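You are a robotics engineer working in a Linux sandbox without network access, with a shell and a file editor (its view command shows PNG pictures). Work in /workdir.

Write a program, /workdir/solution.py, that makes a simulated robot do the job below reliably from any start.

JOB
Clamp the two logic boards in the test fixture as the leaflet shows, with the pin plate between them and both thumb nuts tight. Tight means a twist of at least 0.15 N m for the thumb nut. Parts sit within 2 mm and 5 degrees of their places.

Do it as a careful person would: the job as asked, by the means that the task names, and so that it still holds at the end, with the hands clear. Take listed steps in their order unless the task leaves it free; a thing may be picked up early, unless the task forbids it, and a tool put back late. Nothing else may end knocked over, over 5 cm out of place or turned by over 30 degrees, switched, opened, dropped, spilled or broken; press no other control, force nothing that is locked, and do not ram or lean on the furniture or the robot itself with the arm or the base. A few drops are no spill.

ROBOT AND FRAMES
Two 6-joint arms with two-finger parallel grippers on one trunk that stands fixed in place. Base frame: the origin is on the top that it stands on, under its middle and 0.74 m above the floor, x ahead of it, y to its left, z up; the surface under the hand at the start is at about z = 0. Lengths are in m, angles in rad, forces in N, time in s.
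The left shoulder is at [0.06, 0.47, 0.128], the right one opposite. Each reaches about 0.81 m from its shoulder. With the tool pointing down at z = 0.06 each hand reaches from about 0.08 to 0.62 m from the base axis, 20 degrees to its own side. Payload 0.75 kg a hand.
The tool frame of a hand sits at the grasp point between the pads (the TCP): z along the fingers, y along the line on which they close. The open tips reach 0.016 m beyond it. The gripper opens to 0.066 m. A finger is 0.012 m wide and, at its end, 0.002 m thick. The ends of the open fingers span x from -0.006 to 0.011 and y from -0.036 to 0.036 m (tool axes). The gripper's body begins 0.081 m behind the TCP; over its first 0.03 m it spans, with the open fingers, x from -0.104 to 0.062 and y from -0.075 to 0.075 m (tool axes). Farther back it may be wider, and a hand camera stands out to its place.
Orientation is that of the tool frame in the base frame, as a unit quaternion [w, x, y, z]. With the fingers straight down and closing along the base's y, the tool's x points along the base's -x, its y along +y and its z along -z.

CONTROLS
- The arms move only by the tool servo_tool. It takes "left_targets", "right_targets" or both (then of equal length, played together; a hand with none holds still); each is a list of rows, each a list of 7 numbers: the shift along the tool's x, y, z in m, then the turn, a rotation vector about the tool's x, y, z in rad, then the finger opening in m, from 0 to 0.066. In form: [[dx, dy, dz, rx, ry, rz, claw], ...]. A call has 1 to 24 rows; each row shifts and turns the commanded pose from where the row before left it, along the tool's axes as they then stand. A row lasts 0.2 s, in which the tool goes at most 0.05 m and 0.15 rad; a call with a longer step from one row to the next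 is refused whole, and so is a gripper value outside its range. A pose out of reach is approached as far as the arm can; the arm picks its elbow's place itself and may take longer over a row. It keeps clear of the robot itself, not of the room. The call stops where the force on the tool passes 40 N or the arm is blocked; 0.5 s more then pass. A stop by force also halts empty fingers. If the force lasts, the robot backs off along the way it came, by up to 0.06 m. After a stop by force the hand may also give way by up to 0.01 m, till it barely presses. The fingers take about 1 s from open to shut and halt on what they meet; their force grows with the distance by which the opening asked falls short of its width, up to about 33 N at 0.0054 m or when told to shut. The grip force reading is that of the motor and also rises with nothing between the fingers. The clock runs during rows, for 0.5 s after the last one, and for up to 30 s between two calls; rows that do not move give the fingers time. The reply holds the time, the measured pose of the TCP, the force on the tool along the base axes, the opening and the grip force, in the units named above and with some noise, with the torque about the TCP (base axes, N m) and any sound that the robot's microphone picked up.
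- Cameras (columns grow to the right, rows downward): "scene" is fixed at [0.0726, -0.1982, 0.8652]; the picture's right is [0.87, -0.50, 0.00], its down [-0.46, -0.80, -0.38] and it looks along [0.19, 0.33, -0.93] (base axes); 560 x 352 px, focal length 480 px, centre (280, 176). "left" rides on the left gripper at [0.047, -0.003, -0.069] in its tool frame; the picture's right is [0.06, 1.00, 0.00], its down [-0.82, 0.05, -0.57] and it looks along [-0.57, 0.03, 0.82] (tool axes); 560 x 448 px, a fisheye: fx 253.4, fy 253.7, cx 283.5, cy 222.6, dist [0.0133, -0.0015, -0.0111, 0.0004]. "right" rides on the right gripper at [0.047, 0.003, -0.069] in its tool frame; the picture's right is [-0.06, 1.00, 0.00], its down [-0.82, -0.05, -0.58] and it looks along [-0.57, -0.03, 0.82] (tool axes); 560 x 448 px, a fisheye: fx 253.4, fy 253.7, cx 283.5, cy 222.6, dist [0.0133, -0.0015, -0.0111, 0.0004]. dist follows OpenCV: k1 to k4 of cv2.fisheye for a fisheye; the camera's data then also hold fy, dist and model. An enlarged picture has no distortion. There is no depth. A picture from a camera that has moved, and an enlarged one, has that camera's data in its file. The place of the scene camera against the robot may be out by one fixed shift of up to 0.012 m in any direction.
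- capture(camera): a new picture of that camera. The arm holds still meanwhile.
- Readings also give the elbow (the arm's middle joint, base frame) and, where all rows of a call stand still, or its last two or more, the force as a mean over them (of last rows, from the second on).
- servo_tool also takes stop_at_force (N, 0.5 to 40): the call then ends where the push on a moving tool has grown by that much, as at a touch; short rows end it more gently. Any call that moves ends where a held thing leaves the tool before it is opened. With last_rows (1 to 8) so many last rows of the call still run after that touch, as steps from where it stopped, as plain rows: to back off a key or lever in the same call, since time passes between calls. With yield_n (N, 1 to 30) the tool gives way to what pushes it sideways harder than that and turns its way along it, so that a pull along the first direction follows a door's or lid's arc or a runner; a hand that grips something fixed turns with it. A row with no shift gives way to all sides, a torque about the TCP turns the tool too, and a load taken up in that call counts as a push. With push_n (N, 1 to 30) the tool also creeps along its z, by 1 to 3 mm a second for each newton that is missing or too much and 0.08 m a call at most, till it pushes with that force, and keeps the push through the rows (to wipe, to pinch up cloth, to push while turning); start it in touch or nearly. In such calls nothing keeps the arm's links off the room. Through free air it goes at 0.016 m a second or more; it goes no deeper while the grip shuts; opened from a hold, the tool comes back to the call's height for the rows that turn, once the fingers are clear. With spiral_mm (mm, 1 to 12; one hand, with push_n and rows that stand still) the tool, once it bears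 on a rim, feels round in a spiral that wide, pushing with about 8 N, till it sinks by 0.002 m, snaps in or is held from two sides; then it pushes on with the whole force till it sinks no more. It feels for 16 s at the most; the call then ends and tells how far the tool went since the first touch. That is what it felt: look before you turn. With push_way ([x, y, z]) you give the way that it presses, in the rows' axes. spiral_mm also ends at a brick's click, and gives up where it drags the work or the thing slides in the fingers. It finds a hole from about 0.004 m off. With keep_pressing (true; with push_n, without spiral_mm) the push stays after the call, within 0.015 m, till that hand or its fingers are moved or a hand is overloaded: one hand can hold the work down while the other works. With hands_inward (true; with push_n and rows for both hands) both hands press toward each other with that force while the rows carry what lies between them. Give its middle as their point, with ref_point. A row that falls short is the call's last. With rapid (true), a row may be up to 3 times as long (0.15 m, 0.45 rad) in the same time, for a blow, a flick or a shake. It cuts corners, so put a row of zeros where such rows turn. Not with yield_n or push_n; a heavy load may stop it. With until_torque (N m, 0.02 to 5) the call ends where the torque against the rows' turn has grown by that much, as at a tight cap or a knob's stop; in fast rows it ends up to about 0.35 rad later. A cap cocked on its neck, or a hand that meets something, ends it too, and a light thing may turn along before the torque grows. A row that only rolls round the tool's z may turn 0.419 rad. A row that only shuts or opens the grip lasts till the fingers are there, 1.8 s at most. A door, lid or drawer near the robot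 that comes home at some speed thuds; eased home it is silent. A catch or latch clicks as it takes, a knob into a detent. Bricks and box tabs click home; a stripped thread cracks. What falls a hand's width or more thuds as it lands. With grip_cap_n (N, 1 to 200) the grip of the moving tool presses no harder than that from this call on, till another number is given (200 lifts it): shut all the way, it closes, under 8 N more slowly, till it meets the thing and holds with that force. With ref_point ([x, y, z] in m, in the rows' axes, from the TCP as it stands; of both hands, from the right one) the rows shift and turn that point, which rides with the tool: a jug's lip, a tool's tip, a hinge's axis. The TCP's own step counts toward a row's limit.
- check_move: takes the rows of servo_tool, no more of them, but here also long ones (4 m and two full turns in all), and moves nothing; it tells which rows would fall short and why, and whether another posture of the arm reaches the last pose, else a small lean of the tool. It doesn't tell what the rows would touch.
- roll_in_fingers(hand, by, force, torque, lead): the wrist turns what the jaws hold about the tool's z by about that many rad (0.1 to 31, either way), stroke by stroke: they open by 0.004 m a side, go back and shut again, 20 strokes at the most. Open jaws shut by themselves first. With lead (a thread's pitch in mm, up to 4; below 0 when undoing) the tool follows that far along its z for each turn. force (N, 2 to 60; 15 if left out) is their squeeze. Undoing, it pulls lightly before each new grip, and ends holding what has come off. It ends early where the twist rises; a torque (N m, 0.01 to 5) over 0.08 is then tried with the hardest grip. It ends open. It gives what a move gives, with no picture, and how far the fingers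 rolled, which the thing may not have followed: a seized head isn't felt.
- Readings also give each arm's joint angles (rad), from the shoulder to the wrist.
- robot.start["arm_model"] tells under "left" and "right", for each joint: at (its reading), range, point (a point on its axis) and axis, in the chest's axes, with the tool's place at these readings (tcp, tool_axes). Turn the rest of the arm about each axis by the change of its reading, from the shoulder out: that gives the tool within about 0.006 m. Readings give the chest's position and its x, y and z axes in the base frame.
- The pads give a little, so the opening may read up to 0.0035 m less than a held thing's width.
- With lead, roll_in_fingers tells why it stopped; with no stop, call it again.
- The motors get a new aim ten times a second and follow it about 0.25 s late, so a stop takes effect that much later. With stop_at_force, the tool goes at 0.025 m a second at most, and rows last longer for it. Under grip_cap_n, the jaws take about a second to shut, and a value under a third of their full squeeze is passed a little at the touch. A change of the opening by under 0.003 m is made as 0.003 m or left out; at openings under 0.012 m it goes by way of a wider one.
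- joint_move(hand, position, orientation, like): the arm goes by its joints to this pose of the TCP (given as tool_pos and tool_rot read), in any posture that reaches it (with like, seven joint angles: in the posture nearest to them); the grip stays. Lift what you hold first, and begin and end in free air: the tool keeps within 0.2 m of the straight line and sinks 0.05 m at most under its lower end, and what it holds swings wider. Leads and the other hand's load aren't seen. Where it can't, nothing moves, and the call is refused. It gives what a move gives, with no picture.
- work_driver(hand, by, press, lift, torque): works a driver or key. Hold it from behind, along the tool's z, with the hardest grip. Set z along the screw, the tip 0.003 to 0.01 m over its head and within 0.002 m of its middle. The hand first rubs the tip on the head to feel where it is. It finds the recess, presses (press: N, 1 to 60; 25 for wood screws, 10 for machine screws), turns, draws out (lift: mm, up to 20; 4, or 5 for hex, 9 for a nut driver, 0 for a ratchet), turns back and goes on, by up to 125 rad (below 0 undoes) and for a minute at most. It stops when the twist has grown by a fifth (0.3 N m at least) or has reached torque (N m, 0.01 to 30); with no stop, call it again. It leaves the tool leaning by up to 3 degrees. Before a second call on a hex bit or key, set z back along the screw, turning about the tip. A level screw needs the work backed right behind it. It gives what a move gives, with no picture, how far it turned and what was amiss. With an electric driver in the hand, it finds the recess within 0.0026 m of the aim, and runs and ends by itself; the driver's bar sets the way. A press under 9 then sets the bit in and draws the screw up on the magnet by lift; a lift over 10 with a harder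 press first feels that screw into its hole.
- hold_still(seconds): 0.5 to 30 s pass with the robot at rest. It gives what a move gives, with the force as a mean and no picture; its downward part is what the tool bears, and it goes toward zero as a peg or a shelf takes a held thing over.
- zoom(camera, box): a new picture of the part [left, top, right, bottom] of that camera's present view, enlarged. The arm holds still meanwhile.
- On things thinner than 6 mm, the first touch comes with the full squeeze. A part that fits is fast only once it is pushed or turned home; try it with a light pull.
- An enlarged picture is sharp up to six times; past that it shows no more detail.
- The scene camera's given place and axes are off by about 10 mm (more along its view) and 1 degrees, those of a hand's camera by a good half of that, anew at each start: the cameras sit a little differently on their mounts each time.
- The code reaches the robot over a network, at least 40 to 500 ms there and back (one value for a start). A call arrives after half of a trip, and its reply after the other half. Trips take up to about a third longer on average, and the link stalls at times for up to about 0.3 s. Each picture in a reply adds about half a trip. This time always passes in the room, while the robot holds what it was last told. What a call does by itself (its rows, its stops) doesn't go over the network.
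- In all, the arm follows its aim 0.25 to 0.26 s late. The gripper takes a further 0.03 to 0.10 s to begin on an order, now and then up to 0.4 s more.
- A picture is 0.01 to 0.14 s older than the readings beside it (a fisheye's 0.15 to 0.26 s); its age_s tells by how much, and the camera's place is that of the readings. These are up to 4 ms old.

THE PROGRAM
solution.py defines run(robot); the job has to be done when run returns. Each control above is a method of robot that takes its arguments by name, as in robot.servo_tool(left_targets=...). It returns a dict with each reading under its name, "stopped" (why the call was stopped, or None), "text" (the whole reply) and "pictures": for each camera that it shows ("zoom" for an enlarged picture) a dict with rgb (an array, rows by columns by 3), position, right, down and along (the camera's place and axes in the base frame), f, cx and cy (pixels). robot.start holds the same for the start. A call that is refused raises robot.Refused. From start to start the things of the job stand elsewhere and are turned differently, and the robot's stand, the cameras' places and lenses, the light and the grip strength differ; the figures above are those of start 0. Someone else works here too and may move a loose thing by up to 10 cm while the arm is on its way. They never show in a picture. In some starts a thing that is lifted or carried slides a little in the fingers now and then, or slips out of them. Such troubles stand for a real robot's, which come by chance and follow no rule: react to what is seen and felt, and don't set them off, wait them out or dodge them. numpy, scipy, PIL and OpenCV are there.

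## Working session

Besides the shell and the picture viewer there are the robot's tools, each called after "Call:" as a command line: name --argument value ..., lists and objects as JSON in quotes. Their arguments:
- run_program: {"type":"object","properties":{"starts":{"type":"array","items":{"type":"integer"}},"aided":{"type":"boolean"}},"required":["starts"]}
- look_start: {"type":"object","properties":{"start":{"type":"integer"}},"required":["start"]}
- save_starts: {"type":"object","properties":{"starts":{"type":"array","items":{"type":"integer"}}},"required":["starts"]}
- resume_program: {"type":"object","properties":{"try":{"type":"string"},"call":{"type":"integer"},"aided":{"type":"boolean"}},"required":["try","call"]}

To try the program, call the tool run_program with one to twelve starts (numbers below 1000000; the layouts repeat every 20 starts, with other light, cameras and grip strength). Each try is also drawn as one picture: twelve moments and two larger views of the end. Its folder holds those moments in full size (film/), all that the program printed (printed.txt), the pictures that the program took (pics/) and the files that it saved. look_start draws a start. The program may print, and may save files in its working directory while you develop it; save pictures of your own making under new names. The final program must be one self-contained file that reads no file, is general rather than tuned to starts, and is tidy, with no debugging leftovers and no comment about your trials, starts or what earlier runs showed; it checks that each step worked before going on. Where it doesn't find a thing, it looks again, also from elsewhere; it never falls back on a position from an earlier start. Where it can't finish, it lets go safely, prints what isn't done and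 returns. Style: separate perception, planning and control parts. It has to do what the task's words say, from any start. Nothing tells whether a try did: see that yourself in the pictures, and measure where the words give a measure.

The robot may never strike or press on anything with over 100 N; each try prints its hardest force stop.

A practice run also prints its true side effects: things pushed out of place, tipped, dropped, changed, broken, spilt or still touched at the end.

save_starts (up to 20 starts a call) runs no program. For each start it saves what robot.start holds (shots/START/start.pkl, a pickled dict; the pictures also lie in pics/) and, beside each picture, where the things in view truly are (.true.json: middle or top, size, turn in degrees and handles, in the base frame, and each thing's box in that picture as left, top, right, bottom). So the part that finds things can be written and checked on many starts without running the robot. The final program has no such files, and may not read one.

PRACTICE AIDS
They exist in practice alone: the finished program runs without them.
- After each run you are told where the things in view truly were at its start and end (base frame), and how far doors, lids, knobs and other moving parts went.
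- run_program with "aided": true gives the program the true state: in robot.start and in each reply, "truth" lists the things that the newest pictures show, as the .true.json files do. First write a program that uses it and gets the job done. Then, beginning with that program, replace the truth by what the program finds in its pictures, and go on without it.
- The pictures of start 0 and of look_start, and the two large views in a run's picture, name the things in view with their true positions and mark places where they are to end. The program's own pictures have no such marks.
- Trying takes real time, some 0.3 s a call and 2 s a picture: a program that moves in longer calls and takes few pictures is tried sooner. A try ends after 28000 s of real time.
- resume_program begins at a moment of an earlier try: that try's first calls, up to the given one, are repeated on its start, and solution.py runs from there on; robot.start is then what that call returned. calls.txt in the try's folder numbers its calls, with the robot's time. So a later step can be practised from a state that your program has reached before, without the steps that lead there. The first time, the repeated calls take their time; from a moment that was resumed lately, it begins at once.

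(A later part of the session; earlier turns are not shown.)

```bash
cd /workdir && cat src/10_perception.py
```

```text
# ======================================================================================
# Perception: pictures, and fitting the edges of a known shape to them
# ======================================================================================

GREY = np.ones(3) / 3
TINTS = {'green': (-0.6, 1.0, -0.4), 'blue': (-0.7, -0.3, 1.0), 'beige': (0.7, 0.3, -1.0),
         'red': (1.0, -0.8, -0.2), 'brass': (0.05, 0.85, -0.85)}


def colour_gain(rgb):
    """Gains that make the picture's many grey things grey and their middle brightness 110."""
    pixels = rgb[::3, ::3].reshape(-1, 3).astype(float)
    pixels = pixels[(pixels.min(1) > 45) & (pixels.max(1) < 235)]
    return np.median(pixels.mean(1)[:, None] / pixels, 0) * 110 / np.median(pixels)


def sample(image, pixels):
    pixels = np.clip(pixels, -1e4, 1e4).astype(np.float32)
    return cv2.remap(image, pixels[..., 0], pixels[..., 1], cv2.INTER_CUBIC,
                     borderMode=cv2.BORDER_REPLICATE)


class View:
    """One picture with its lens."""

    def __init__(self, picture, gain):
        self.rgb = (picture['rgb'] * gain).astype(np.float32)
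        self.size = np.array(self.rgb.shape[1::-1])
        self.focal = np.array([picture['f'], picture.get('fy', picture['f'])])
        self.centre = np.array([picture['cx'], picture['cy']]) - 0.5
        self.fisheye = picture['dist'] if picture.get('model') == 'fisheye' else None
        axes = np.column_stack([picture['right'], picture['down'], picture['along']])
        self.given = pose(Rotation.from_matrix(axes).as_matrix(), picture['position'])
        self.hidden = np.zeros(self.rgb.shape[:2], np.uint8)
        self._channels = {}

    def project(self, points):
        if self.fisheye is None:
            return points[..., :2] / np.maximum(points[..., 2:], 1e-4) * self.focal + self.centre
        radius = np.hypot(points[..., 0], points[..., 1]) + 1e-12
        angle = np.arctan2(radius, points[..., 2])
        bent = angle * (1 + sum(k * angle ** (2 * i + 2) for i, k in enumerate(self.fisheye)))
        return points[..., :2] * (bent / radius)[..., None] * self.focal + self.centre

    def box_round(self, points):
        """The square within the picture that comes nearest to holding these points."""
        pixels = np.clip(self.project(points), 0, self.size)
        low, high = pixels.min(0), pixels.max(0)
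        half = np.clip((high - low).max() / 2, 40, self.size.min() / 2)
        middle = np.clip((low + high) / 2, half, self.size - half)
        return [int(value) for value in (*(middle - half), *(middle + half))]

    def channel(self, weights):
        key = tuple(weights)
        if key not in self._channels:
            self._channels[key] = cv2.GaussianBlur(self.rgb @ np.float32(weights), (0, 0), 0.8)
        return self._channels[key]

    def hide(self, points, below=255):
        """Marks the convex hull of these points (camera frame) as hiding all below a height (mm)."""
        hull = cv2.convexHull(np.clip(self.project(points), -3000, 3000).astype(np.int32))
        self.hidden = np.maximum(self.hidden, cv2.fillConvexPoly(np.zeros_like(self.hidden), hull, int(below)))

    def shows(self, pixels, heights=0):
        inside = ((pixels > 3) & (pixels < self.size - 4)).all(-1)
        if self.fisheye is not None:
            inside &= np.linalg.norm((pixels - self.centre) / self.focal, axis=-1) < 1.06
        column, row = np.moveaxis(np.clip(pixels, 0, self.size - 1).astype(int), -1, 0)
        return inside & (self.hidden[row, column] <= np.maximum(heights, 0))

    def unwarp(self, image, plane, xs, ys):
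        """The image laid onto the z = 0 plane of a frame (rows along y), and where that is seen."""
        x, y = np.meshgrid(xs, ys)
        pixels = self.project(transform(plane, np.dstack([x, y, 0 * x])))
        return sample(image, pixels), self.shows(pixels)


# An edge is an array of samples, each a point, the edge's direction there and its outward
# direction. Shapes are drawn in mm.

def line(start, end, outward, count):
    start, end = np.array(start, float), np.array(end, float)
    share = ((np.arange(count) + 0.5) / count)[:, None]
    along = (end - start) / np.linalg.norm(end - start)
    return np.stack([start + share * (end - start), np.tile(along, (count, 1)),
                     np.tile(outward, (count, 1))], 1)


def rectangle(x0, x1, half, z, spacing=2.0):
    nx, ny = (max(3, int(length / spacing)) for length in (x1 - x0, 2 * half))
    return np.vstack([line((x0 + 1, y, z), (x1 - 1, y, z), (0, np.sign(y), 0), nx) for y in (-half, half)]
                     + [line((x, 1 - half, z), (x, half - 1, z), (side, 0, 0), ny)
                        for x, side in ((x0, -1), (x1, 1))])


def circle(x, y, z, radius, count=16):
    angle = np.arange(count) * 2 * np.pi / count
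    outward = np.column_stack([np.cos(angle), np.sin(angle), 0 * angle])
    return np.stack([(x, y, z) + radius * outward, outward[:, [1, 0, 2]] * (-1, 1, 0), outward], 1)


def flanks(x, y, z0, z1, radius, eye, count):
    """The two outlines of an upright cylinder."""
    towards = eye[:2] - (x, y)
    middle = np.arctan2(towards[1], towards[0])
    spread = np.arccos(min(radius / np.hypot(*towards), 1))
    sides = [np.array([np.cos(a), np.sin(a), 0]) for a in (middle - spread, middle + spread)]
    return np.vstack([line((x, y, z0) + radius * s, (x, y, z1) + radius * s, s, count) for s in sides])


def faces(edge, eye):
    """Which samples have their outward side turned to the eye."""
    return ((eye - edge[:, 0]) * edge[:, 2]).sum(1) > 0


def outline(edge, eye, foot):
    """The outline of an upright wall: its foot where it faces the eye, else its top."""
    edge = edge.copy()
    edge[faces(edge, eye), 0, 2] = foot
    return edge


def inner_rim(edge, eye):
    """The part of a hole's rim behind which the hole's wall is not seen."""
    return edge[faces(edge, eye)]


@dataclass
class Matches:
    """Model points, the pixels where they were found and the direction in which that counts."""
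    points: np.ndarray
    pixels: np.ndarray
    normals: np.ndarray
    sought: int

    @staticmethod
    def join(groups):
        groups = [Matches(np.zeros((0, 3)), np.zeros((0, 2)), np.zeros((0, 2)), 0)] + list(groups)
        return Matches(*(np.vstack([getattr(g, name) for g in groups])
                         for name in ('points', 'pixels', 'normals')), sum(g.sought for g in groups))

    def residuals(self, view, frame):
        return ((view.project(transform(frame, self.points)) - self.pixels) * self.normals).sum(1)


def match_edge(view, frame, edge, weights, sign, reach):
    """Looks across each sample for a step in a colour channel (sign 1: it falls outward, 0: any)."""
    points = edge[:, 0] * MM
    pixels = view.project(transform(frame, points))
    seen = view.shows(pixels, edge[:, 0, 2])
    if not seen.any():
        return Matches.join([])
    edge, points, pixels = edge[seen], points[seen], pixels[seen]
    along, outward = (view.project(transform(frame, points + 1e-4 * edge[:, k])) - pixels for k in (1, 2))
    along /= np.linalg.norm(along, axis=1)[:, None] + 1e-12
    normals = along[:, ::-1] * (1, -1)
    normals *= np.where((normals * outward).sum(1) < 0, -1, 1)[:, None]
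    offsets = np.arange(-reach - 1, reach + 1.01, 0.5)
    across = pixels[:, None] + offsets[:, None] * normals[:, None]
    profile = sum(sample(view.channel(weights), across + k * along[:, None]) for k in (-1, 0, 1)) / 3
    step = profile[:, :-2] - profile[:, 2:]
    step, offsets = (step * sign if sign else np.abs(step)), offsets[1:-1]
    best = 1 + np.argmax((step * (1 - 0.4 * (offsets / reach) ** 2))[:, 1:-1], 1)
    before, peak, after = (step[np.arange(len(best)), best + k] for k in (-1, 0, 1))
    shift = 0.25 * (before - after) / np.minimum(before - 2 * peak + after, -1e-6)
    found = (peak > 2.5) & (np.abs(shift) < 0.75)
    pixels = pixels + normals * (offsets[best] + shift)[:, None]
    return Matches(points[found], pixels[found], normals[found], len(points))


def best_shift(view, frame, groups, xs, ys, zs):
    """The pose, shifted by one of these steps (mm), in which a shape's edges show the most contrast."""
    shifts = np.stack(np.meshgrid(xs, ys, zs), -1).reshape(-1, 1, 3)
    score = np.zeros(len(shifts))
    for edge, weights, sign in groups:
        edge = edge[::len(edge) // 60 + 1]
        outside, inside = (view.project(transform(frame, (edge[:, 0] + k * edge[:, 2] + shifts) * MM))
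                           for k in (0.7, -0.7))
        step = sample(view.channel(weights), inside) - sample(view.channel(weights), outside)
        step = step * sign if sign else np.abs(step)
        score += (np.clip(step, -10, 25) * (view.shows(outside) & view.shows(inside))).sum(1)
    return frame @ pose(place=shifts[np.argmax(score), 0] * MM)


def spread(shift, tilt, yaw=5 * DEG):
    """How far a pose may be out along and about its three axes."""
    return np.array([shift, shift, shift, tilt, tilt, yaw])


def solve_pose(view, frame, matches, tolerance, prior, slack):
    """The pose that best explains the matches, held loosely to a prior one."""
    for _ in range(4):
        residuals = matches.residuals(view, frame)
        jacobian = np.column_stack([(matches.residuals(view, frame @ nudge(1e-6 * axis)) - residuals) / 1e-6
                                    for axis in np.eye(6)])
        pull, step = difference(frame, prior), np.zeros(6)
        for _ in range(4):
            weight = 1 / (1 + ((residuals + jacobian @ step) / tolerance) ** 2) ** 2 / tolerance ** 2
            step = np.linalg.solve((jacobian.T * weight) @ jacobian + np.diag(slack ** -2.0),
                                   pull / slack ** 2 - jacobian.T @ (weight * residuals))
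        frame = frame @ nudge(step)
    return frame


@dataclass
class Fit:
    frame: np.ndarray       # the thing in the camera's frame
    support: int            # samples that lie on an edge
    in_view: int

    @property
    def share(self):
        return self.support / max(self.in_view, 1)

    def beats(self, other):
        return other is None or self.support * self.share > other.support * other.share

    def holds(self, support=60):
        return self.support >= support and self.share > 0.6


def fit_shape(view, shape, guess, reach, slack=(20 * MM, 8 * DEG), rough=0.0, landmarks=None):
    """Pulls a shape onto a picture, from a guess that may be `reach` out.

    shape(eye) lists (edge, channel weights, sign). `rough` is how uneven the true edges are.
    """
    frame, slack = guess, spread(*slack)
    scale = view.focal[0] / max(guess[2, 3], 0.04)
    finest = max(2.5, 3 * rough * scale)
    reaches = [max(reach * scale, finest)]
    while reaches[-1] > finest:
        reaches.append(max(finest, 0.6 * reaches[-1]))
    for pixels in reaches + [finest]:
        eye = inverse(frame)[:3, 3] / MM
        groups = [match_edge(view, frame, *group, np.ceil(pixels)) for group in shape(eye)]
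        matches = Matches.join(groups + ([landmarks] if landmarks else []))
        frame = solve_pose(view, frame, matches, 0.3 * pixels, guess, slack)
    support = int((np.abs(matches.residuals(view, frame)) < 0.4 * finest).sum())
    return Fit(frame, support, matches.sought)


# --------------------------------------------------------------------------------------
# The fingers, which tell where a hand's camera really sits
# --------------------------------------------------------------------------------------

TIP_REACH = 15.1 * MM       # from the TCP to the fingers' ends
TIP_MIDDLE = 3.9 * MM       # the middle of their ends along the tool's x


def finger_corners(opening, side):
    """Front and back corner of a finger's end, and points up its outer and its back edge (mm)."""
    corners = np.array([(8.85, 0, 15.0), (-0.97, 0, 15.1), (8.85, 2.2, 15.0),
                        (12.8, 10.06, -4), (-13.7, 3.55, -20)])
    return (corners + (0, opening / MM / 2, 0)) * (1, side, 1)


def finger_edges(opening):
    edges = []
    for side in (-1, 1):
        front, back, outer, up_outer, up_back = finger_corners(opening, side)
        for start, end, outward in ((front, back, (0, -side, 0)), (outer, up_outer, (1, 0, 1)),
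                                    (back, up_back, (0, -side, 0))):
            edges.append(line(start + 0.1 * (end - start), end + 0.1 * (start - end), outward, 18))
    return np.vstack(edges)


def find_tool(view, guess, opening):
    """The tool's frame as its own camera sees it, from the outline of the fingers."""
    groups, steps = [(finger_edges(opening), GREY, -1)], np.arange(-14, 14.1)
    view.hidden[:] = 0
    return fit_shape(view, lambda eye: groups, best_shift(view, guess, groups, steps, steps, 1.5 * steps),
                     1.5 * MM, slack=(5 * MM, 0.25 * DEG, 0.25 * DEG))


def hide_fingers(view, tool, opening):
    for side in (-1, 1):
        front, back, outer, up_outer, up_back = finger_corners(opening - 2 * MM, side)
        corners = [front + (1, 0, 1), back, outer + (1, 0, 1), up_back, 2 * up_back - back,
                   outer + 2.6 * (up_outer - outer) + (1, 0, 0), up_back + (0, side * 60, -20)]
        view.hide(transform(tool, np.array(corners) * MM))


# --------------------------------------------------------------------------------------
# The loose parts
# --------------------------------------------------------------------------------------

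PINS = ((-27, -8), (27, 3))
STUD_X = 52


def board_shape(tint, shields):
    colour = np.array(TINTS[tint])

    def shape(eye):
        holes = np.vstack([inner_rim(circle(x, y, 2.2, 1.85, 20), eye) for x, y in PINS])
        ports = np.vstack([line((-31, y, 3.3), (-24, y, 3.3), (0, side, 0), 7)
                           for y, side in ((0, -1), (3.5, 1), (7, -1), (10.5, 1))])
        return [(outline(rectangle(-34, 34, 15, 2.4), eye, 0.4), colour + 0.25 * GREY, 1),
                (ports, (1, -0.2, -0.8), 1),
                (np.vstack([rectangle(*span, 11, 3.55) for span in shields]), 0.6 * GREY - colour, 1),
                (holes, colour + 0.25 * GREY, -1)]
    return shape


def plate_shape(eye):
    colour = np.array(TINTS['beige']) + 0.3 * GREY
    return [(outline(rectangle(-38, 38, 19, 5.9), eye, 0.2), colour, 1),
            (rectangle(-37, -34, 9, 6.1, 1.0), GREY, -1),
            (np.vstack([circle(x, y, 5.9, 1.83) for x, y in PINS]), colour, -1)]


def bar_shape(eye):
    colour = np.array(TINTS['red'])
    cuts = [circle(x, 0, 7.9, 3.6, 24) for x in (-STUD_X, STUD_X)]
    cuts += [line((x + side * 2.7, -8, 7.9), (x + side * 2.7, 8, 7.9), (side, 0, 0), 10)
             for x in (-27, 27) for side in (-1, 1)]
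    return [(outline(rectangle(-64, 64, 16, 7.9), eye, 0.2), colour, 1),
            (inner_rim(np.vstack(cuts), eye), colour, -1)]


def nut_shape(eye):
    top, low = circle(0, 0, 15.05, 12.65, 96), circle(0, 0, 4.8, 12.65, 96)
    rim = np.vstack([top[~faces(top, eye)], low[faces(low, eye)]])
    if np.hypot(*eye[:2]) > 0.25 * eye[2]:
        rim = np.vstack([rim, flanks(0, 0, 6, 14, 12.93, eye, 12)])
    return [(rim, TINTS['brass'], 1), (circle(0, 0, 16, 3.32, 48), (0.1, 0.9, 0), -1)]


@dataclass(frozen=True)
class Part:
    name: str
    tint: str
    shape: object
    size: tuple             # length, width and height
    turns: int              # in how many ways round it looks the same; 0 for a round thing
    seat: float             # height of its underside in the fixture
    guide_top: float        # height of the tips of the pins or studs that take it
    ledge: float            # height of what lies under the fingers there
    grip_height: float      # height of the fingers' ends over its underside
    rough: float = 0.0


DECK, PLATE_TOP, PIN_TOP, BAR_TOP, STUD_TOP = np.array([20.35, 37.8, 46.8, 49.6, 57.6]) * MM
GREEN = Part('green logic board', 'green', board_shape('green', ((-20, -2), (2, 20))),
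             (68 * MM, 30 * MM, 3.6 * MM), 1, 28.0 * MM, PIN_TOP, DECK, -4.0 * MM)
PLATE = Part('pin plate', 'beige', plate_shape,
             (76 * MM, 38 * MM, 6 * MM), 1, 31.8 * MM, PIN_TOP, DECK, -3.5 * MM)
BLUE = Part('blue logic board', 'blue', board_shape('blue', ((-20, 8), (11, 20))),
            (68 * MM, 30 * MM, 3.6 * MM), 1, 37.8 * MM, PIN_TOP, PLATE_TOP, -2.5 * MM)
BAR = Part('pressure bar', 'red', bar_shape,
           (128 * MM, 32 * MM, 8 * MM), 2, 41.6 * MM, STUD_TOP, PLATE_TOP, -1.5 * MM)
NUT = Part('thumb nut', 'brass', nut_shape,
           (26 * MM, 26 * MM, 16 * MM), 0, BAR_TOP, STUD_TOP, BAR_TOP, 3.5 * MM, rough=0.3 * MM)
BLOCK = Part("fixture's block", 'beige', None, (62 * MM, 24 * MM, 28 * MM), 2, 0, 0, 0, 0)


@dataclass(eq=False)
class Thing:
    part: Part
    frame: np.ndarray


def hull(part, margin=0.0):
    """The corners of a prism round a part."""
    length, width, height = part.size
    corners = list(product((-1, 1), repeat=2)) if part.turns else circle(0, 0, 0, 1.02)[:, 0, :2]
    return np.array([(x * (length / 2 + margin), y * (width / 2 + margin), z)
                     for x, y in corners for z in (0, height)])


def pad_for(part):
    """The pad on which a flat part is laid out."""
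    return replace(part, name='pad', size=(0.65 * part.size[0], 0.65 * part.size[1], 8 * MM))


def middle_of(part, frame):
    return transform(frame, (0, 0, part.size[2] / 2))


def facing(part, frame, like):
    """Of the poses in which a part looks the same, the one that is turned most like another."""
    turn = wrap(yaw_of(like) - yaw_of(frame))
    return frame @ flat(yaw=turn - wrap(turn, 2 * np.pi / part.turns) if part.turns else turn)


def colour_masks(rgb, tint):
    """Where a colour shows, allowing for glare on metal and for beige that the light bleaches."""
    red, green, blue = np.moveaxis(np.maximum(rgb, 1), -1, 0)
    yellow = (red < 1.55 * green) & (red > 0.93 * green)
    if tint == 'red':
        return [(red > 1.5 * green) & (green < 1.35 * blue) & (red - green > 25)]
    if tint == 'beige':
        yellow &= green < 1.8 * blue
        return [yellow & (green > 1.1 * blue) & (green > 85) & (red - blue > 25),
                yellow & (green > 1.02 * blue) & (green > 140)]
    mask = {'green': (green > 1.2 * red) & (green > 1.1 * blue) & (green - red > 12),
            'blue': (blue > 1.22 * red) & (blue > 1.12 * green) & (blue - red > 18),
            'brass': yellow & (green > 1.65 * blue) & (green - blue > 18)}[tint]
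    glare = rgb.min(2) > 1.55 * np.median(green[green > 1] if green.max() > 1 else green)
    return [mask | glare & (cv2.dilate(mask.astype(np.uint8), np.ones((13, 13))) > 0), mask]


def spot(view, ground, part, extent, on_edge=False):
    """Level poses, in the frame `ground`, of the patches that have the part's colour and size.

    A part that stands on edge may show as a mere strip.
    """
    length, width, height = part.size
    cell, gaps = 1.0 * MM, 7 if part.tint in ('green', 'blue') else 3
    xs, ys = (np.arange(low, high, cell) for low, high in extent)
    rgb, seen = view.unwarp(view.rgb, ground @ flat(z=0.8 * height), xs, ys)
    patches = []
    for mask in colour_masks(rgb * seen[..., None], part.tint):
        mask = cv2.morphologyEx(mask.astype(np.uint8), cv2.MORPH_CLOSE, np.ones((gaps, gaps)))
        for contour in cv2.findContours(mask, cv2.RETR_EXTERNAL, cv2.CHAIN_APPROX_SIMPLE)[0]:
            (column, row), sides, angle = cv2.minAreaRect(contour)
            long, short = (max(sides) + 1) * cell, (min(sides) + 1) * cell
            misfit = max(abs(np.log(long / length)), np.log(short / width), 0 if on_edge else np.log(width / short))
            if misfit < 0.45:
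                yaw = wrap((angle + 90 * (sides[0] < sides[1])) * DEG, np.pi)
                patches.append((misfit, flat(xs[0] + column * cell, ys[0] + row * cell, 0, yaw)))
    found = []
    for _, frame in sorted(patches, key=lambda patch: patch[0]):
        if all(apart(frame, other) > width / 2 for other in found):
            found.append(frame)
    return found


def fit_part(view, part, guesses):
    """The best fit from these guesses, each tried as it is, then shifted, then also tilted."""
    best, steps = None, np.arange(-10, 10.1)
    for trial, tilt in enumerate([(0, 0), (0, 0), (22, 0), (-22, 0), (0, 22), (0, -22)]):
        for guess in guesses:
            frame = tilted(guess, tilt, part.size[2])
            if trial:
                frame = best_shift(view, frame, part.shape(inverse(frame)[:3, 3] / MM), steps, steps, (0, -4, 4))
            fit = fit_shape(view, part.shape, frame, (5 if trial else 2.5) * MM, rough=part.rough)
            best = fit if fit.beats(best) else best
        if best.holds() and best.share > 0.8:
            break
    return best


def find_part(view, part, guess):
    """A part near a level guess. It may lie higher, tilted or end for end."""
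    patches = spot(view, guess, part, ((-0.09, 0.09), (-0.09, 0.09)))
    if not patches:
        return None
    patch = guess @ min(patches, key=lambda frame: np.hypot(*frame[:2, 3]))
    eye_height = inverse(patch)[2, 3]
    guesses = [pose(patch[:3, :3], patch[:3, 3] * (1 - rise / eye_height)) for rise in (0, 35 * MM)]
    fit = fit_part(view, part, guesses)
    if part.turns == 1:
        turned = fit_part(view, part, [fit.frame @ flat(yaw=np.pi)])
        fit = turned if turned.beats(fit) else fit
    return fit if fit.holds() else None


# --------------------------------------------------------------------------------------
# The fixture
# --------------------------------------------------------------------------------------

def block_shape(eye):
    return [(outline(rectangle(-31.05, 31.05, 12.1, 27.85), eye, 20.2), TINTS['beige'], 1)]


def fixture_shape(covered):
    """The fixture's edges that stay in sight with these parts on it."""
    def shape(eye):
        screws = [(x, y) for x in (-58, 58) for y in (-32, 32)]
        groups = [(np.vstack([circle(x, y, 20.4, 2.24, 12) for x, y in screws]), GREY, 1),
                  (np.vstack([circle(x, y, 20.7, 0.8, 6) for x, y in screws]), GREY, -1)]
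        if not covered:
            groups += block_shape(eye)
        if BAR not in covered:
            groups.append((np.vstack([circle(x, 0, 41.6, 7.03, 32) for x in (-STUD_X, STUD_X)]), GREY, 0))
        return groups + [(np.vstack([circle(x, 0, 57.6, 2.02, 16) for x in (-STUD_X, STUD_X)]), GREY, 0)]
    return shape


class Lettering:
    """The lettering on the fixture's deck, learnt from one picture and found again in others."""
    CELL = 0.2 * MM
    XS, YS = np.arange(-50, 50, 0.2) * MM, np.arange(-42, 42, 0.2) * MM
    HALF = (25, 18)

    def __init__(self, view, frame):
        image, seen = self._deck(view, frame)
        self.patches = []
        for y, span in ((-29, 30), (27, 15)):
            for x in range(-span, span + 1, 5):
                column, row = np.searchsorted(self.XS, x * MM), np.searchsorted(self.YS, y * MM)
                window = self._window(column, row, 0)
                if seen[window].all() and image[window].std() > 6:
                    self.patches.append((column, row, image[window]))

    @classmethod
    def _deck(cls, view, frame):
        image, seen = view.unwarp(view.channel(GREY), frame @ flat(z=DECK), cls.XS, cls.YS)
        return cv2.GaussianBlur(image, (0, 0), 1.2), seen

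    @classmethod
    def _window(cls, column, row, margin):
        wide, high = cls.HALF[0] + margin, cls.HALF[1] + margin
        return slice(row - high, row + high + 1), slice(column - wide, column + wide + 1)

    @classmethod
    def reads_forward(cls, view, frame):
        """Whether the longer line lies at -y, as it does when the frame is the right way round."""
        image, _ = cls._deck(view, frame)
        ends = (np.abs(cls.XS) > 22 * MM) & (np.abs(cls.XS) < 33 * MM)
        near, far = (np.median(image[np.abs(cls.YS - y) < 2 * MM][:, ends].std(1)) for y in (-29 * MM, 29 * MM))
        return near > far

    def match(self, view, frame, reach):
        image, seen = self._deck(view, frame)
        margin = int(1.5 * reach / self.CELL)
        points, targets, sought = [], [], 0
        for column, row, patch in self.patches:
            lines = np.flatnonzero(seen[self._window(column, row, 0)].all(1))
            if len(lines) < 0.6 * len(patch):
                continue
            sought += 1
            around = image[self._window(column, row, margin)][lines[0]:lines[-1] + 1 + 2 * margin]
            score = cv2.matchTemplate(around, patch[lines[0]:lines[-1] + 1], cv2.TM_CCOEFF_NORMED)
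            j, i = np.unravel_index(np.argmax(score), score.shape)
            if score[j, i] < 0.7 or min(i, j) == 0 or max(i, j) == 2 * margin:
                continue
            shift = [k - margin + 0.5 * (a - c) / min(a - 2 * b + c, -1e-9)
                     for k, (a, b, c) in ((i, score[j, i - 1:i + 2]), (j, score[j - 1:j + 2, i]))]
            points.append((self.XS[column], self.YS[row], DECK))
            targets.append(np.add(points[-1], np.r_[shift, 0] * self.CELL))
        points, targets = np.reshape(points, (-1, 3)), np.reshape(targets, (-1, 3))
        pixels = view.project(transform(frame, targets))
        copies = 4
        return Matches(np.repeat(points, copies, 0), np.repeat(pixels, copies, 0),
                       np.tile(np.eye(2), (len(points) * copies // 2, 1)), sought * copies)


def acquire_fixture(view, guess):
    """The bare fixture, from a rough pose that may be tilted and the wrong way round."""
    best, shape, steps = None, fixture_shape(()), np.arange(-3, 3.1, 0.5)
    for tilt in sorted(product((0, -3.5, 3.5, -7, 7), repeat=2), key=np.linalg.norm)[:21]:
        frame = fit_shape(view, block_shape, tilted(guess, tilt, DECK), 5 * MM, (30 * MM, 0.4 * DEG)).frame
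        frame = best_shift(view, frame, shape(inverse(frame)[:3, 3] / MM), steps, steps, 3 * steps)
        fit = fit_shape(view, shape, frame, 2 * MM)
        if best is None or fit.share > best.share:
            best = fit
        if best.share > 0.85:
            break
    turn = 0 if Lettering.reads_forward(view, best.frame) else np.pi
    return fit_shape(view, shape, best.frame @ flat(yaw=turn), 1 * MM)


def topmost(placed):
    """The flat part that lies uppermost in the fixture, or None."""
    return next((thing.part for thing in placed[::-1] if thing.part.turns), None)


def track_fixture(view, lettering, guess, placed, tilt):
    """The fixture with these things on it, from a pose that is right to some millimetres and about this tilt."""
    shape, top = fixture_shape([thing.part for thing in placed]), topmost(placed)
    eye = inverse(guess)[:3, 3] / MM
    groups = shape(eye)
    if top is not None:
        seat = np.array([(0, 0, top.seat / MM), (0, 0, 0), (0, 0, 0)])
        groups += [(edge + seat, *look) for edge, *look in top.shape(eye - seat[0])]
    hidden, best, steps = view.hidden, None, np.arange(-9, 9.1)
    for yaw, rise in product((0, 1.5, -1.5), (0, 3, -3)):
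        view.hidden = hidden
        frame = best_shift(view, guess @ flat(z=rise * MM, yaw=yaw * DEG), groups, steps, steps, 0)
        for thing in placed:
            height = thing.frame[2, 3] + thing.part.size[2]
            view.hide(transform(frame @ thing.frame, hull(thing.part, 1 * MM)), height / MM)
        for reach in (2.5 * MM, 1.2 * MM):
            fit = fit_shape(view, shape, frame, reach, (6 * MM, tilt), landmarks=lettering.match(view, frame, reach))
            frame = fit.frame
        best = fit if fit.beats(best) else best
        if best.holds(25) and best.share > 0.85:
            break
    return best
```

```bash
cd /workdir && cat src/20_planning.py
```

```text
# ======================================================================================
# Planning: kinematics, paths and grips
# ======================================================================================

class Trouble(Exception):
    """A step did not work out."""


class FixtureLost(Trouble):
    """The fixture is not where it was."""


def gap(start, end):
    """The shift and rotation vector that lead from one pose to another, in the base's axes."""
    return np.r_[end[:3, 3] - start[:3, 3], rotation_vector(end[:3, :3] @ start[:3, :3].T)]


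def bearing(start, end):
    return np.arctan2(end[1] - start[1], end[0] - start[0])


class Chain:
    """An arm's kinematics, from the model in robot.start."""

    def __init__(self, start, side):
        model = start['arm_model'][side]
        self.used = [i for i, axis in enumerate(model['axis']) if any(axis)]
        chest = pose(Rotation.from_matrix(np.transpose(start['chest axes'])).as_matrix(), start['chest position'])
        self.points = transform(chest, np.array(model['point'])[self.used])
        self.axes = np.array(model['axis'])[self.used] @ chest[:3, :3].T
        self.axes /= np.linalg.norm(self.axes, axis=1)[:, None]
        self.home = np.array(model['at'])[self.used]
        self.limits = np.array(model['range'])[self.used]
        self.tool = chest @ pose(Rotation.from_matrix(np.transpose(model['tool_axes'])).as_matrix(), model['tcp'])
        self.shoulder = self.points[1]

    def forward(self, joints):
        """The tool's pose and its Jacobian (base axes)."""
        frame, points, axes = np.eye(4), [], []
        turns = Rotation.from_rotvec(self.axes * (joints - self.home)[:, None]).as_matrix()
        for turn, point, axis in zip(turns, self.points, self.axes):
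            points.append(transform(frame, point))
            axes.append(frame[:3, :3] @ axis)
            frame = frame @ pose(turn, point - turn @ point)
        frame = frame @ self.tool
        return frame, np.hstack([np.cross(axes, frame[:3, 3] - np.array(points)), axes]).T

    def follow(self, target, joints):
        """The joint angles near the given ones that reach a pose, or None."""
        for _ in range(30):
            frame, jacobian = self.forward(joints)
            error = gap(frame, target)
            if np.abs(error).max() < 1e-5:
                return joints
            step = np.linalg.solve(jacobian.T @ jacobian + 1e-6 * np.eye(6), jacobian.T @ error)
            joints = joints + step * min(1, 0.4 / np.abs(step).max())
        return None

    def solve(self, target, margin=0.03):
        """The elbow-up joint angles that reach a pose and keep this far from their limits, or None."""
        seed = self.home.copy()
        swing = bearing(self.shoulder, target[:3, 3]) - bearing(self.shoulder, self.tool[:3, 3])
        seed[0] += wrap(swing) * self.axes[0, 2]
        seed[5] += wrap(yaw_of(target) - yaw_of(self.tool) - swing) * self.axes[5, 2]
        joints = self.follow(target, seed)
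        if joints is None:
            return None
        joints[5] = wrap(joints[5])
        inside = (joints > self.limits[:, 0] + margin) & (joints < self.limits[:, 1] - margin)
        return joints if inside.all() else None

    def within_reach(self, target):
        """A pose, drawn in a little toward the shoulder if it lies too far out."""
        inward = (self.shoulder - target[:3, 3]) * (1, 1, 0)
        nearer = (pose(place=share * inward) @ target for share in (0, 0.02, 0.05, 0.1))
        return next((frame for frame in nearer if self.solve(frame) is not None), target)

    def path(self, joints, target, stride):
        """Joint angles, row by row, that take the tool along a straight line and ease in and out."""
        end = self.solve(target)
        if end is None:
            raise Trouble('a pose is out of reach')
        start = self.forward(joints)[0]
        shift = target[:3, 3] - start[:3, 3]
        turn = max(np.abs(end - joints).max(), abs(end[0] - joints[0]) + abs(end[5] - joints[5]))
        count = int(max(np.linalg.norm(shift) / stride, turn / 0.085)) + 1
        steps = []
        for time in np.arange(1, count + 1) / count:
            share = time * time * (3 - 2 * time)
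            between = joints + share * (end - joints)
            steps.append(self.follow(pose(self.forward(between)[0][:3, :3], start[:3, 3] + share * shift), between))
            if steps[-1] is None:
                raise Trouble('a path leaves the reach of the arm')
        return steps

    def yaw_for_roll(self, place, roll):
        """The yaw that the tool has, pointing down at a place, with the wrist rolled this far."""
        return bearing(self.shoulder, place) + np.pi - roll


POINTING_DOWN = pose(np.diag([1.0, -1.0, -1.0]))
TRAVEL_HEIGHT = 95 * MM     # of the TCP over the fixture's foot
STROKE = 2.6                # the wrist turns a nut from -STROKE to STROKE
MOST_LEAN = 20 * DEG        # of the gripper over the bench, so that its body clears the studs
FIXTURE_SIZE = (132 * MM, 80 * MM)
GRIPPER_BODY = [(x, y, -81 * MM) for x in (-104 * MM, 62 * MM) for y in (-75 * MM, 75 * MM)]
# The studs and pins, each as a point on its axis and its radius.
UPRIGHTS = np.array([(x, 0, 42, 7) for x in (-STUD_X, STUD_X)] + [(x, y, 42, 2) for x, y in PINS]) * MM


def grip_pose(part, yaw, pitch=0.0):
    """The tool's pose in the frame of a part that it holds. A round part lies on the wrist's axis."""
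    tip = (TIP_MIDDLE if part.turns else 0, 0, TIP_REACH)
    return (flat(z=part.grip_height, yaw=yaw) @ POINTING_DOWN
            @ pose(rotation([0, pitch, 0])) @ pose(place=np.negative(tip)))


def gripped_as(part, frame):
    """The pose that the grip assumes for a part: its own, or if it leans too far, one round its lower edge."""
    axis = np.cross(frame[:3, 2], (0, 0, 1))
    turn = rotation(axis / (np.linalg.norm(axis) + 1e-9) * max(tilt_of(frame) - MOST_LEAN, 0)) @ frame[:3, :3]
    depth = part.size[2] / 2 + part.size[1] / 2 * abs(turn[:, 2] @ frame[:3, 1])
    return pose(turn, middle_of(part, frame)) @ flat(z=-depth)


def clear_opening(part):
    """The opening with which the fingers pass on both sides of a part."""
    return part.size[1] + 12 * MM


def strain(hand, tools):
    """How awkward these tool poses are for an arm; infinite if one is out of reach."""
    total = 0.0
    for tool in tools:
        joints = hand.chain.solve(hand.as_read(tool), margin=0.12)
        if joints is None:
            return np.inf
        total += 0.1 / joints[2] + 0.02 * joints[5] ** 2
    return total / len(tools)


def room_at(points, fixture, things):
    """How far the nearest of these points is, sideways, from the fixture and from other things."""
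    outlines = [(FIXTURE_SIZE, fixture)] + [(thing.part.size[:2], thing.frame) for thing in things]
    return min((np.abs(transform(inverse(frame), points)[:, :2]) - np.divide(size, 2)).max(1).min()
               for size, frame in outlines)


def room_at_uprights(tool, opening, fixture):
    """How far the fingers stay from the fixture's studs and pins, sideways."""
    x, y, _ = transform(inverse(tool) @ fixture, UPRIGHTS[:, :3]).T
    beside = np.maximum(np.abs(x - 2 * MM) - 11 * MM, np.abs(np.abs(y) - opening / 2 - 3 * MM) - 8 * MM)
    return (beside - UPRIGHTS[:, 3]).min()


def crowding(tool, opening, fixture, things):
    """How near the fingers come to other things, and how far the gripper leaves the work area."""
    fingers = transform(tool, [(x, side * (opening / 2 + out), TIP_REACH) for side in (-1, 1)
                               for x, out in ((-7 * MM, 3 * MM), (12 * MM, 8 * MM))])
    overhang = np.linalg.norm(transform(tool, GRIPPER_BODY)[:, :2] - fixture[:2, 3], axis=1).max() - 0.18
    return (np.clip(1 - room_at(fingers, fixture, things) / (10 * MM), 0, 2) + 3 * max(overhang, 0)
            + np.clip(1 - room_at_uprights(tool, opening, fixture) / (3 * MM), 0, 4))


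@dataclass
class Plan:
    hand: object
    thing: Thing
    grip: np.ndarray        # the tool in the part's frame
    goal: np.ndarray        # the part's place in the fixture's frame, at height 0

    def repeats(self, other):
        """Whether both plans bring the same hand to the fixture in the same way."""
        return self.hand is other.hand and np.allclose(self.goal @ self.grip, other.goal @ other.grip, atol=0.03)

    def lookout(self):
        """The tool's pose, high over the part, from which it is looked at before the grip."""
        over = levelled(self.thing.frame) @ self.grip
        return raised(over, max(self.hand.ground + TRAVEL_HEIGHT - over[2, 3], 40 * MM))

    def from_goal(self, frame):
        """A pose of the hand's map, in the frame of the goal."""
        return inverse(self.hand.fixture @ self.goal) @ frame


def ways_to_place(hand, part, places):
    """The grips and goals among which a hand can choose, each with its cost."""
    for place in places:
        if part.turns:
            for aside, pitch, yaw, turn in product((0, -20, 20), (0, -8, 8, -16, 16), (0, np.pi), range(part.turns)):
                grip = flat(x=aside * MM) @ grip_pose(part, yaw, pitch * DEG)
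                yield grip, place @ flat(yaw=turn * np.pi), abs(pitch * DEG) + abs(aside) / 40
        else:
            at_stud = hand.chain.yaw_for_roll((hand.fixture @ place)[:3, 3], -STROKE) - yaw_of(hand.fixture)
            for yaw in np.arange(0, 360, 30) * DEG:
                yield grip_pose(part, yaw), place @ flat(yaw=at_stud - yaw), 0.0


def is_threaded(part, relative):
    """Whether a pose, given in the frame of the part's goal, is on the pins or studs."""
    return (np.hypot(*relative[:2, 3]) < 10 * MM and tilt_of(relative) < 15 * DEG
            and part.seat - 8 * MM < relative[2, 3] < part.guide_top + 8 * MM)


def choose_plan(hands, choices, places, things, failed):
    """The easiest way to bring one of these things to one of these places. One that is there goes first."""
    best, least = None, np.inf
    for hand, thing in product(hands, choices):
        part, others = thing.part, [other for other in things if other is not thing]
        start = gripped_as(part, thing.frame)
        for grip, goal, cost in ways_to_place(hand, part, places):
            plan = Plan(hand, thing, grip, goal)
            cost += 0.06 * sum(map(plan.repeats, failed)) ** 2
            if not is_threaded(part, plan.from_goal(thing.frame)):
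                cost += 10 + crowding(start @ grip, clear_opening(part), hand.fixture, others)
            if cost < least:
                tools = [start @ grip, hand.fixture @ raised(goal, part.seat) @ grip]
                tools += [raised(tool, hand.ground + TRAVEL_HEIGHT - tool[2, 3]) for tool in tools]
                cost += strain(hand, tools) if np.isfinite(strain(hand, [plan.lookout()])) else np.inf
            if cost < least:
                best, least = plan, cost
    if best is None:
        raise Trouble(f'neither hand can bring the {choices[0].part.name} to its place')
    return best


def release_pose(plan, held, place):
    """The tool's pose, turned as for the planned grip, that brings the middle of a held part to a place."""
    part, tool = plan.thing.part, place @ plan.grip
    return pose(place=middle_of(part, place) - middle_of(part, tool @ held)) @ tool


def misplacement(part, relative):
    """How far the worse end of a part lies from its goal, sideways."""
    ends = np.array([(side * 0.4 * part.size[0] * bool(part.turns), 0, 0) for side in (-1, 1)])
    turn = wrap(yaw_of(relative), 2 * np.pi / max(part.turns, 1))
    return np.linalg.norm(transform(flat(*relative[:2, 3], 0, turn), ends) - ends, axis=1).max()


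def is_seated(part, relative):
    """Whether a pose, given in the frame of the part's goal, is the part's seat."""
    return (misplacement(part, relative) < 1.8 * MM and abs(relative[2, 3] - part.seat) < 2 * MM
            and tilt_of(relative) < 3.5 * DEG)


# --------------------------------------------------------------------------------------
# Freeing a fallen part that the fingers cannot get round
# --------------------------------------------------------------------------------------

def nearest_wall(point, fixture):
    """The foot of the fixture's side next to a point (x along it, y outward), and half its length."""
    walls = [(fixture @ flat(yaw=k * np.pi / 2) @ flat(y=FIXTURE_SIZE[1 - k % 2] / 2), FIXTURE_SIZE[k % 2] / 2)
             for k in range(4)]
    return max(walls, key=lambda wall: transform(inverse(wall[0]), point)[1])


def propped_at(patch, fixture):
    """The rough pose of a flat part that leans on the fixture, if a patch lies along its side, else None."""
    wall, half = nearest_wall(patch[:3, 3], fixture)
    relative = inverse(wall) @ patch
    x, y, _ = relative[:3, 3]
    if abs(x) < half + 10 * MM and -8 * MM < y < 14 * MM and abs(relative[0, 0]) > 0.95:
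        return tilted(wall @ flat(x, 5 * MM, 13 * MM), (-55, 0), 0)
    return None


def is_propped(thing, fixture):
    """Whether a flat part stands on its long edge and leans on the fixture."""
    relative = inverse(nearest_wall(thing.frame[:3, 3], fixture)[0]) @ thing.frame
    return (thing.part.turns > 0 and relative[1, 2] > np.sin(28 * DEG) and abs(relative[0, 0]) > 0.9
            and -8 * MM < relative[1, 3] < 20 * MM and relative[2, 3] < DECK + 2 * MM)


@dataclass
class Shove:
    """A way to move a part with the fingers' ends."""
    tool: np.ndarray        # the pose in which they are set down
    opening: float
    way: np.ndarray         # the level direction in which they then go
    length: float
    cost: float             # mostly the room that is missing, in m

    def likeness(self, other):
        return max(self.way @ other.way, 0) * (apart(self.tool, other.tool) < 15 * MM)


def tips_at(point, like):
    """The tool's pose with the fingers' ends at a point, turned like another."""
    return pose(like[:3, :3], point) @ pose(place=(-TIP_MIDDLE, 0, -TIP_REACH))


def shortfall(frame, xs, ys, wanted, fixture, things):
    """How much of the wanted room is missing at a grid of points in a frame."""
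    return max(wanted - room_at(transform(frame, list(product(xs, ys, [0]))), fixture, things), 0)


def pushes(plan, *surroundings):
    """Pushes against an end of a part, till its sides have passed what stands next to them."""
    (length, width, _), fixture = plan.thing.part.size, plan.hand.fixture
    grip, inner = levelled(plan.thing.frame) @ plan.grip, (-width / 4, width / 4)
    beside = [side * (width / 2 + out * MM) for side in (-1, 1) for out in (4, 12)]
    for turn, veer, far in product((0, np.pi), np.array([0, -10, 10]) * DEG, np.arange(15, 70, 10) * MM):
        ahead = flat(*plan.thing.frame[:2, 3], plan.hand.ground, yaw_of(grip) + turn)
        start, way = ahead @ flat(x=-length / 2 - 13 * MM, yaw=veer), np.linspace(0, far, 6)
        landing = shortfall(start, (-7 * MM, 9 * MM), inner, 2 * MM, *surroundings)
        fingers = shortfall(start, way + 15 * MM, [0], 25 * MM, *surroundings)
        front = shortfall(ahead, way + length / 2, inner, 2 * MM, *surroundings)
        sides = shortfall(ahead, (far - 8 * MM, far + 8 * MM), beside, 8 * MM, *surroundings)
        outward = apart(ahead @ flat(x=far), fixture) - apart(ahead, fixture)
        cost = 3 * landing + 0.2 * fingers + front + sides + 0.05 * far + 0.02 * outward
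        yield Shove(tips_at(start[:3, 3], grip), 12 * MM, start[:3, 0], far + 11 * MM, cost)


def drags(plan, *surroundings):
    """Drags with the fingers on a part's top. They go any way, but the fingers may slide."""
    part, frame, far = plan.thing.part, plan.thing.frame, 25 * MM
    tool = tips_at(transform(frame, (0, 0, part.size[2])), levelled(frame) @ plan.grip)
    points = transform(frame, np.vstack([hull(part) * (share, 1, 0) for share in (0, 0.3, 0.6, 1)]))
    for way in circle(0, 0, 0, 1)[:, 0]:
        yield Shove(tool, 0.0, way, far, 10 * MM + 0.3 * (far - room_at(points + far * way, *surroundings)))


def slides(plan, *surroundings):
    """Pushes along the fixture's foot that take a propped part past the corner, where it falls flat."""
    part, frame = plan.thing.part, plan.thing.frame
    wall, half = nearest_wall(frame[:3, 3], plan.hand.fixture)
    middle, end = (inverse(wall) @ frame)[0, 3], part.size[0] / 2
    for sign, past in product((-1, 1), (15 * MM, 30 * MM, end + 5 * MM)):
        start, far = middle - sign * (end + 18 * MM), half + past - sign * middle
        landing = shortfall(wall, [start], [12 * MM], 8 * MM, *surroundings)
        front = shortfall(wall, middle + sign * (end + np.linspace(0, far, 8)), [12 * MM], 8 * MM, *surroundings)
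        tool = tips_at(transform(wall, (start, 4 * MM, 0)), gripped_as(part, frame) @ plan.grip)
        yield Shove(tool, 0.0, sign * wall[:3, 0], far + 16 * MM, 3 * landing + front + 0.1 * far - 0.2 * past)


def choose_shove(plan, things, earlier):
    """The shove that frees a part best. One that was tried where the part still lies counts less."""
    hand, thing = plan.hand, plan.thing
    if is_propped(thing, hand.fixture):
        kinds = [slides]
    else:
        kinds = [pushes, drags] if middle_of(thing.part, thing.frame)[2] < hand.ground + 14 * MM else [drags]
    return min((shove for kind in kinds for shove in kind(plan, hand.fixture, things)),
               key=lambda shove: shove.cost + 10 * MM * sum(map(shove.likeness, earlier)))
```

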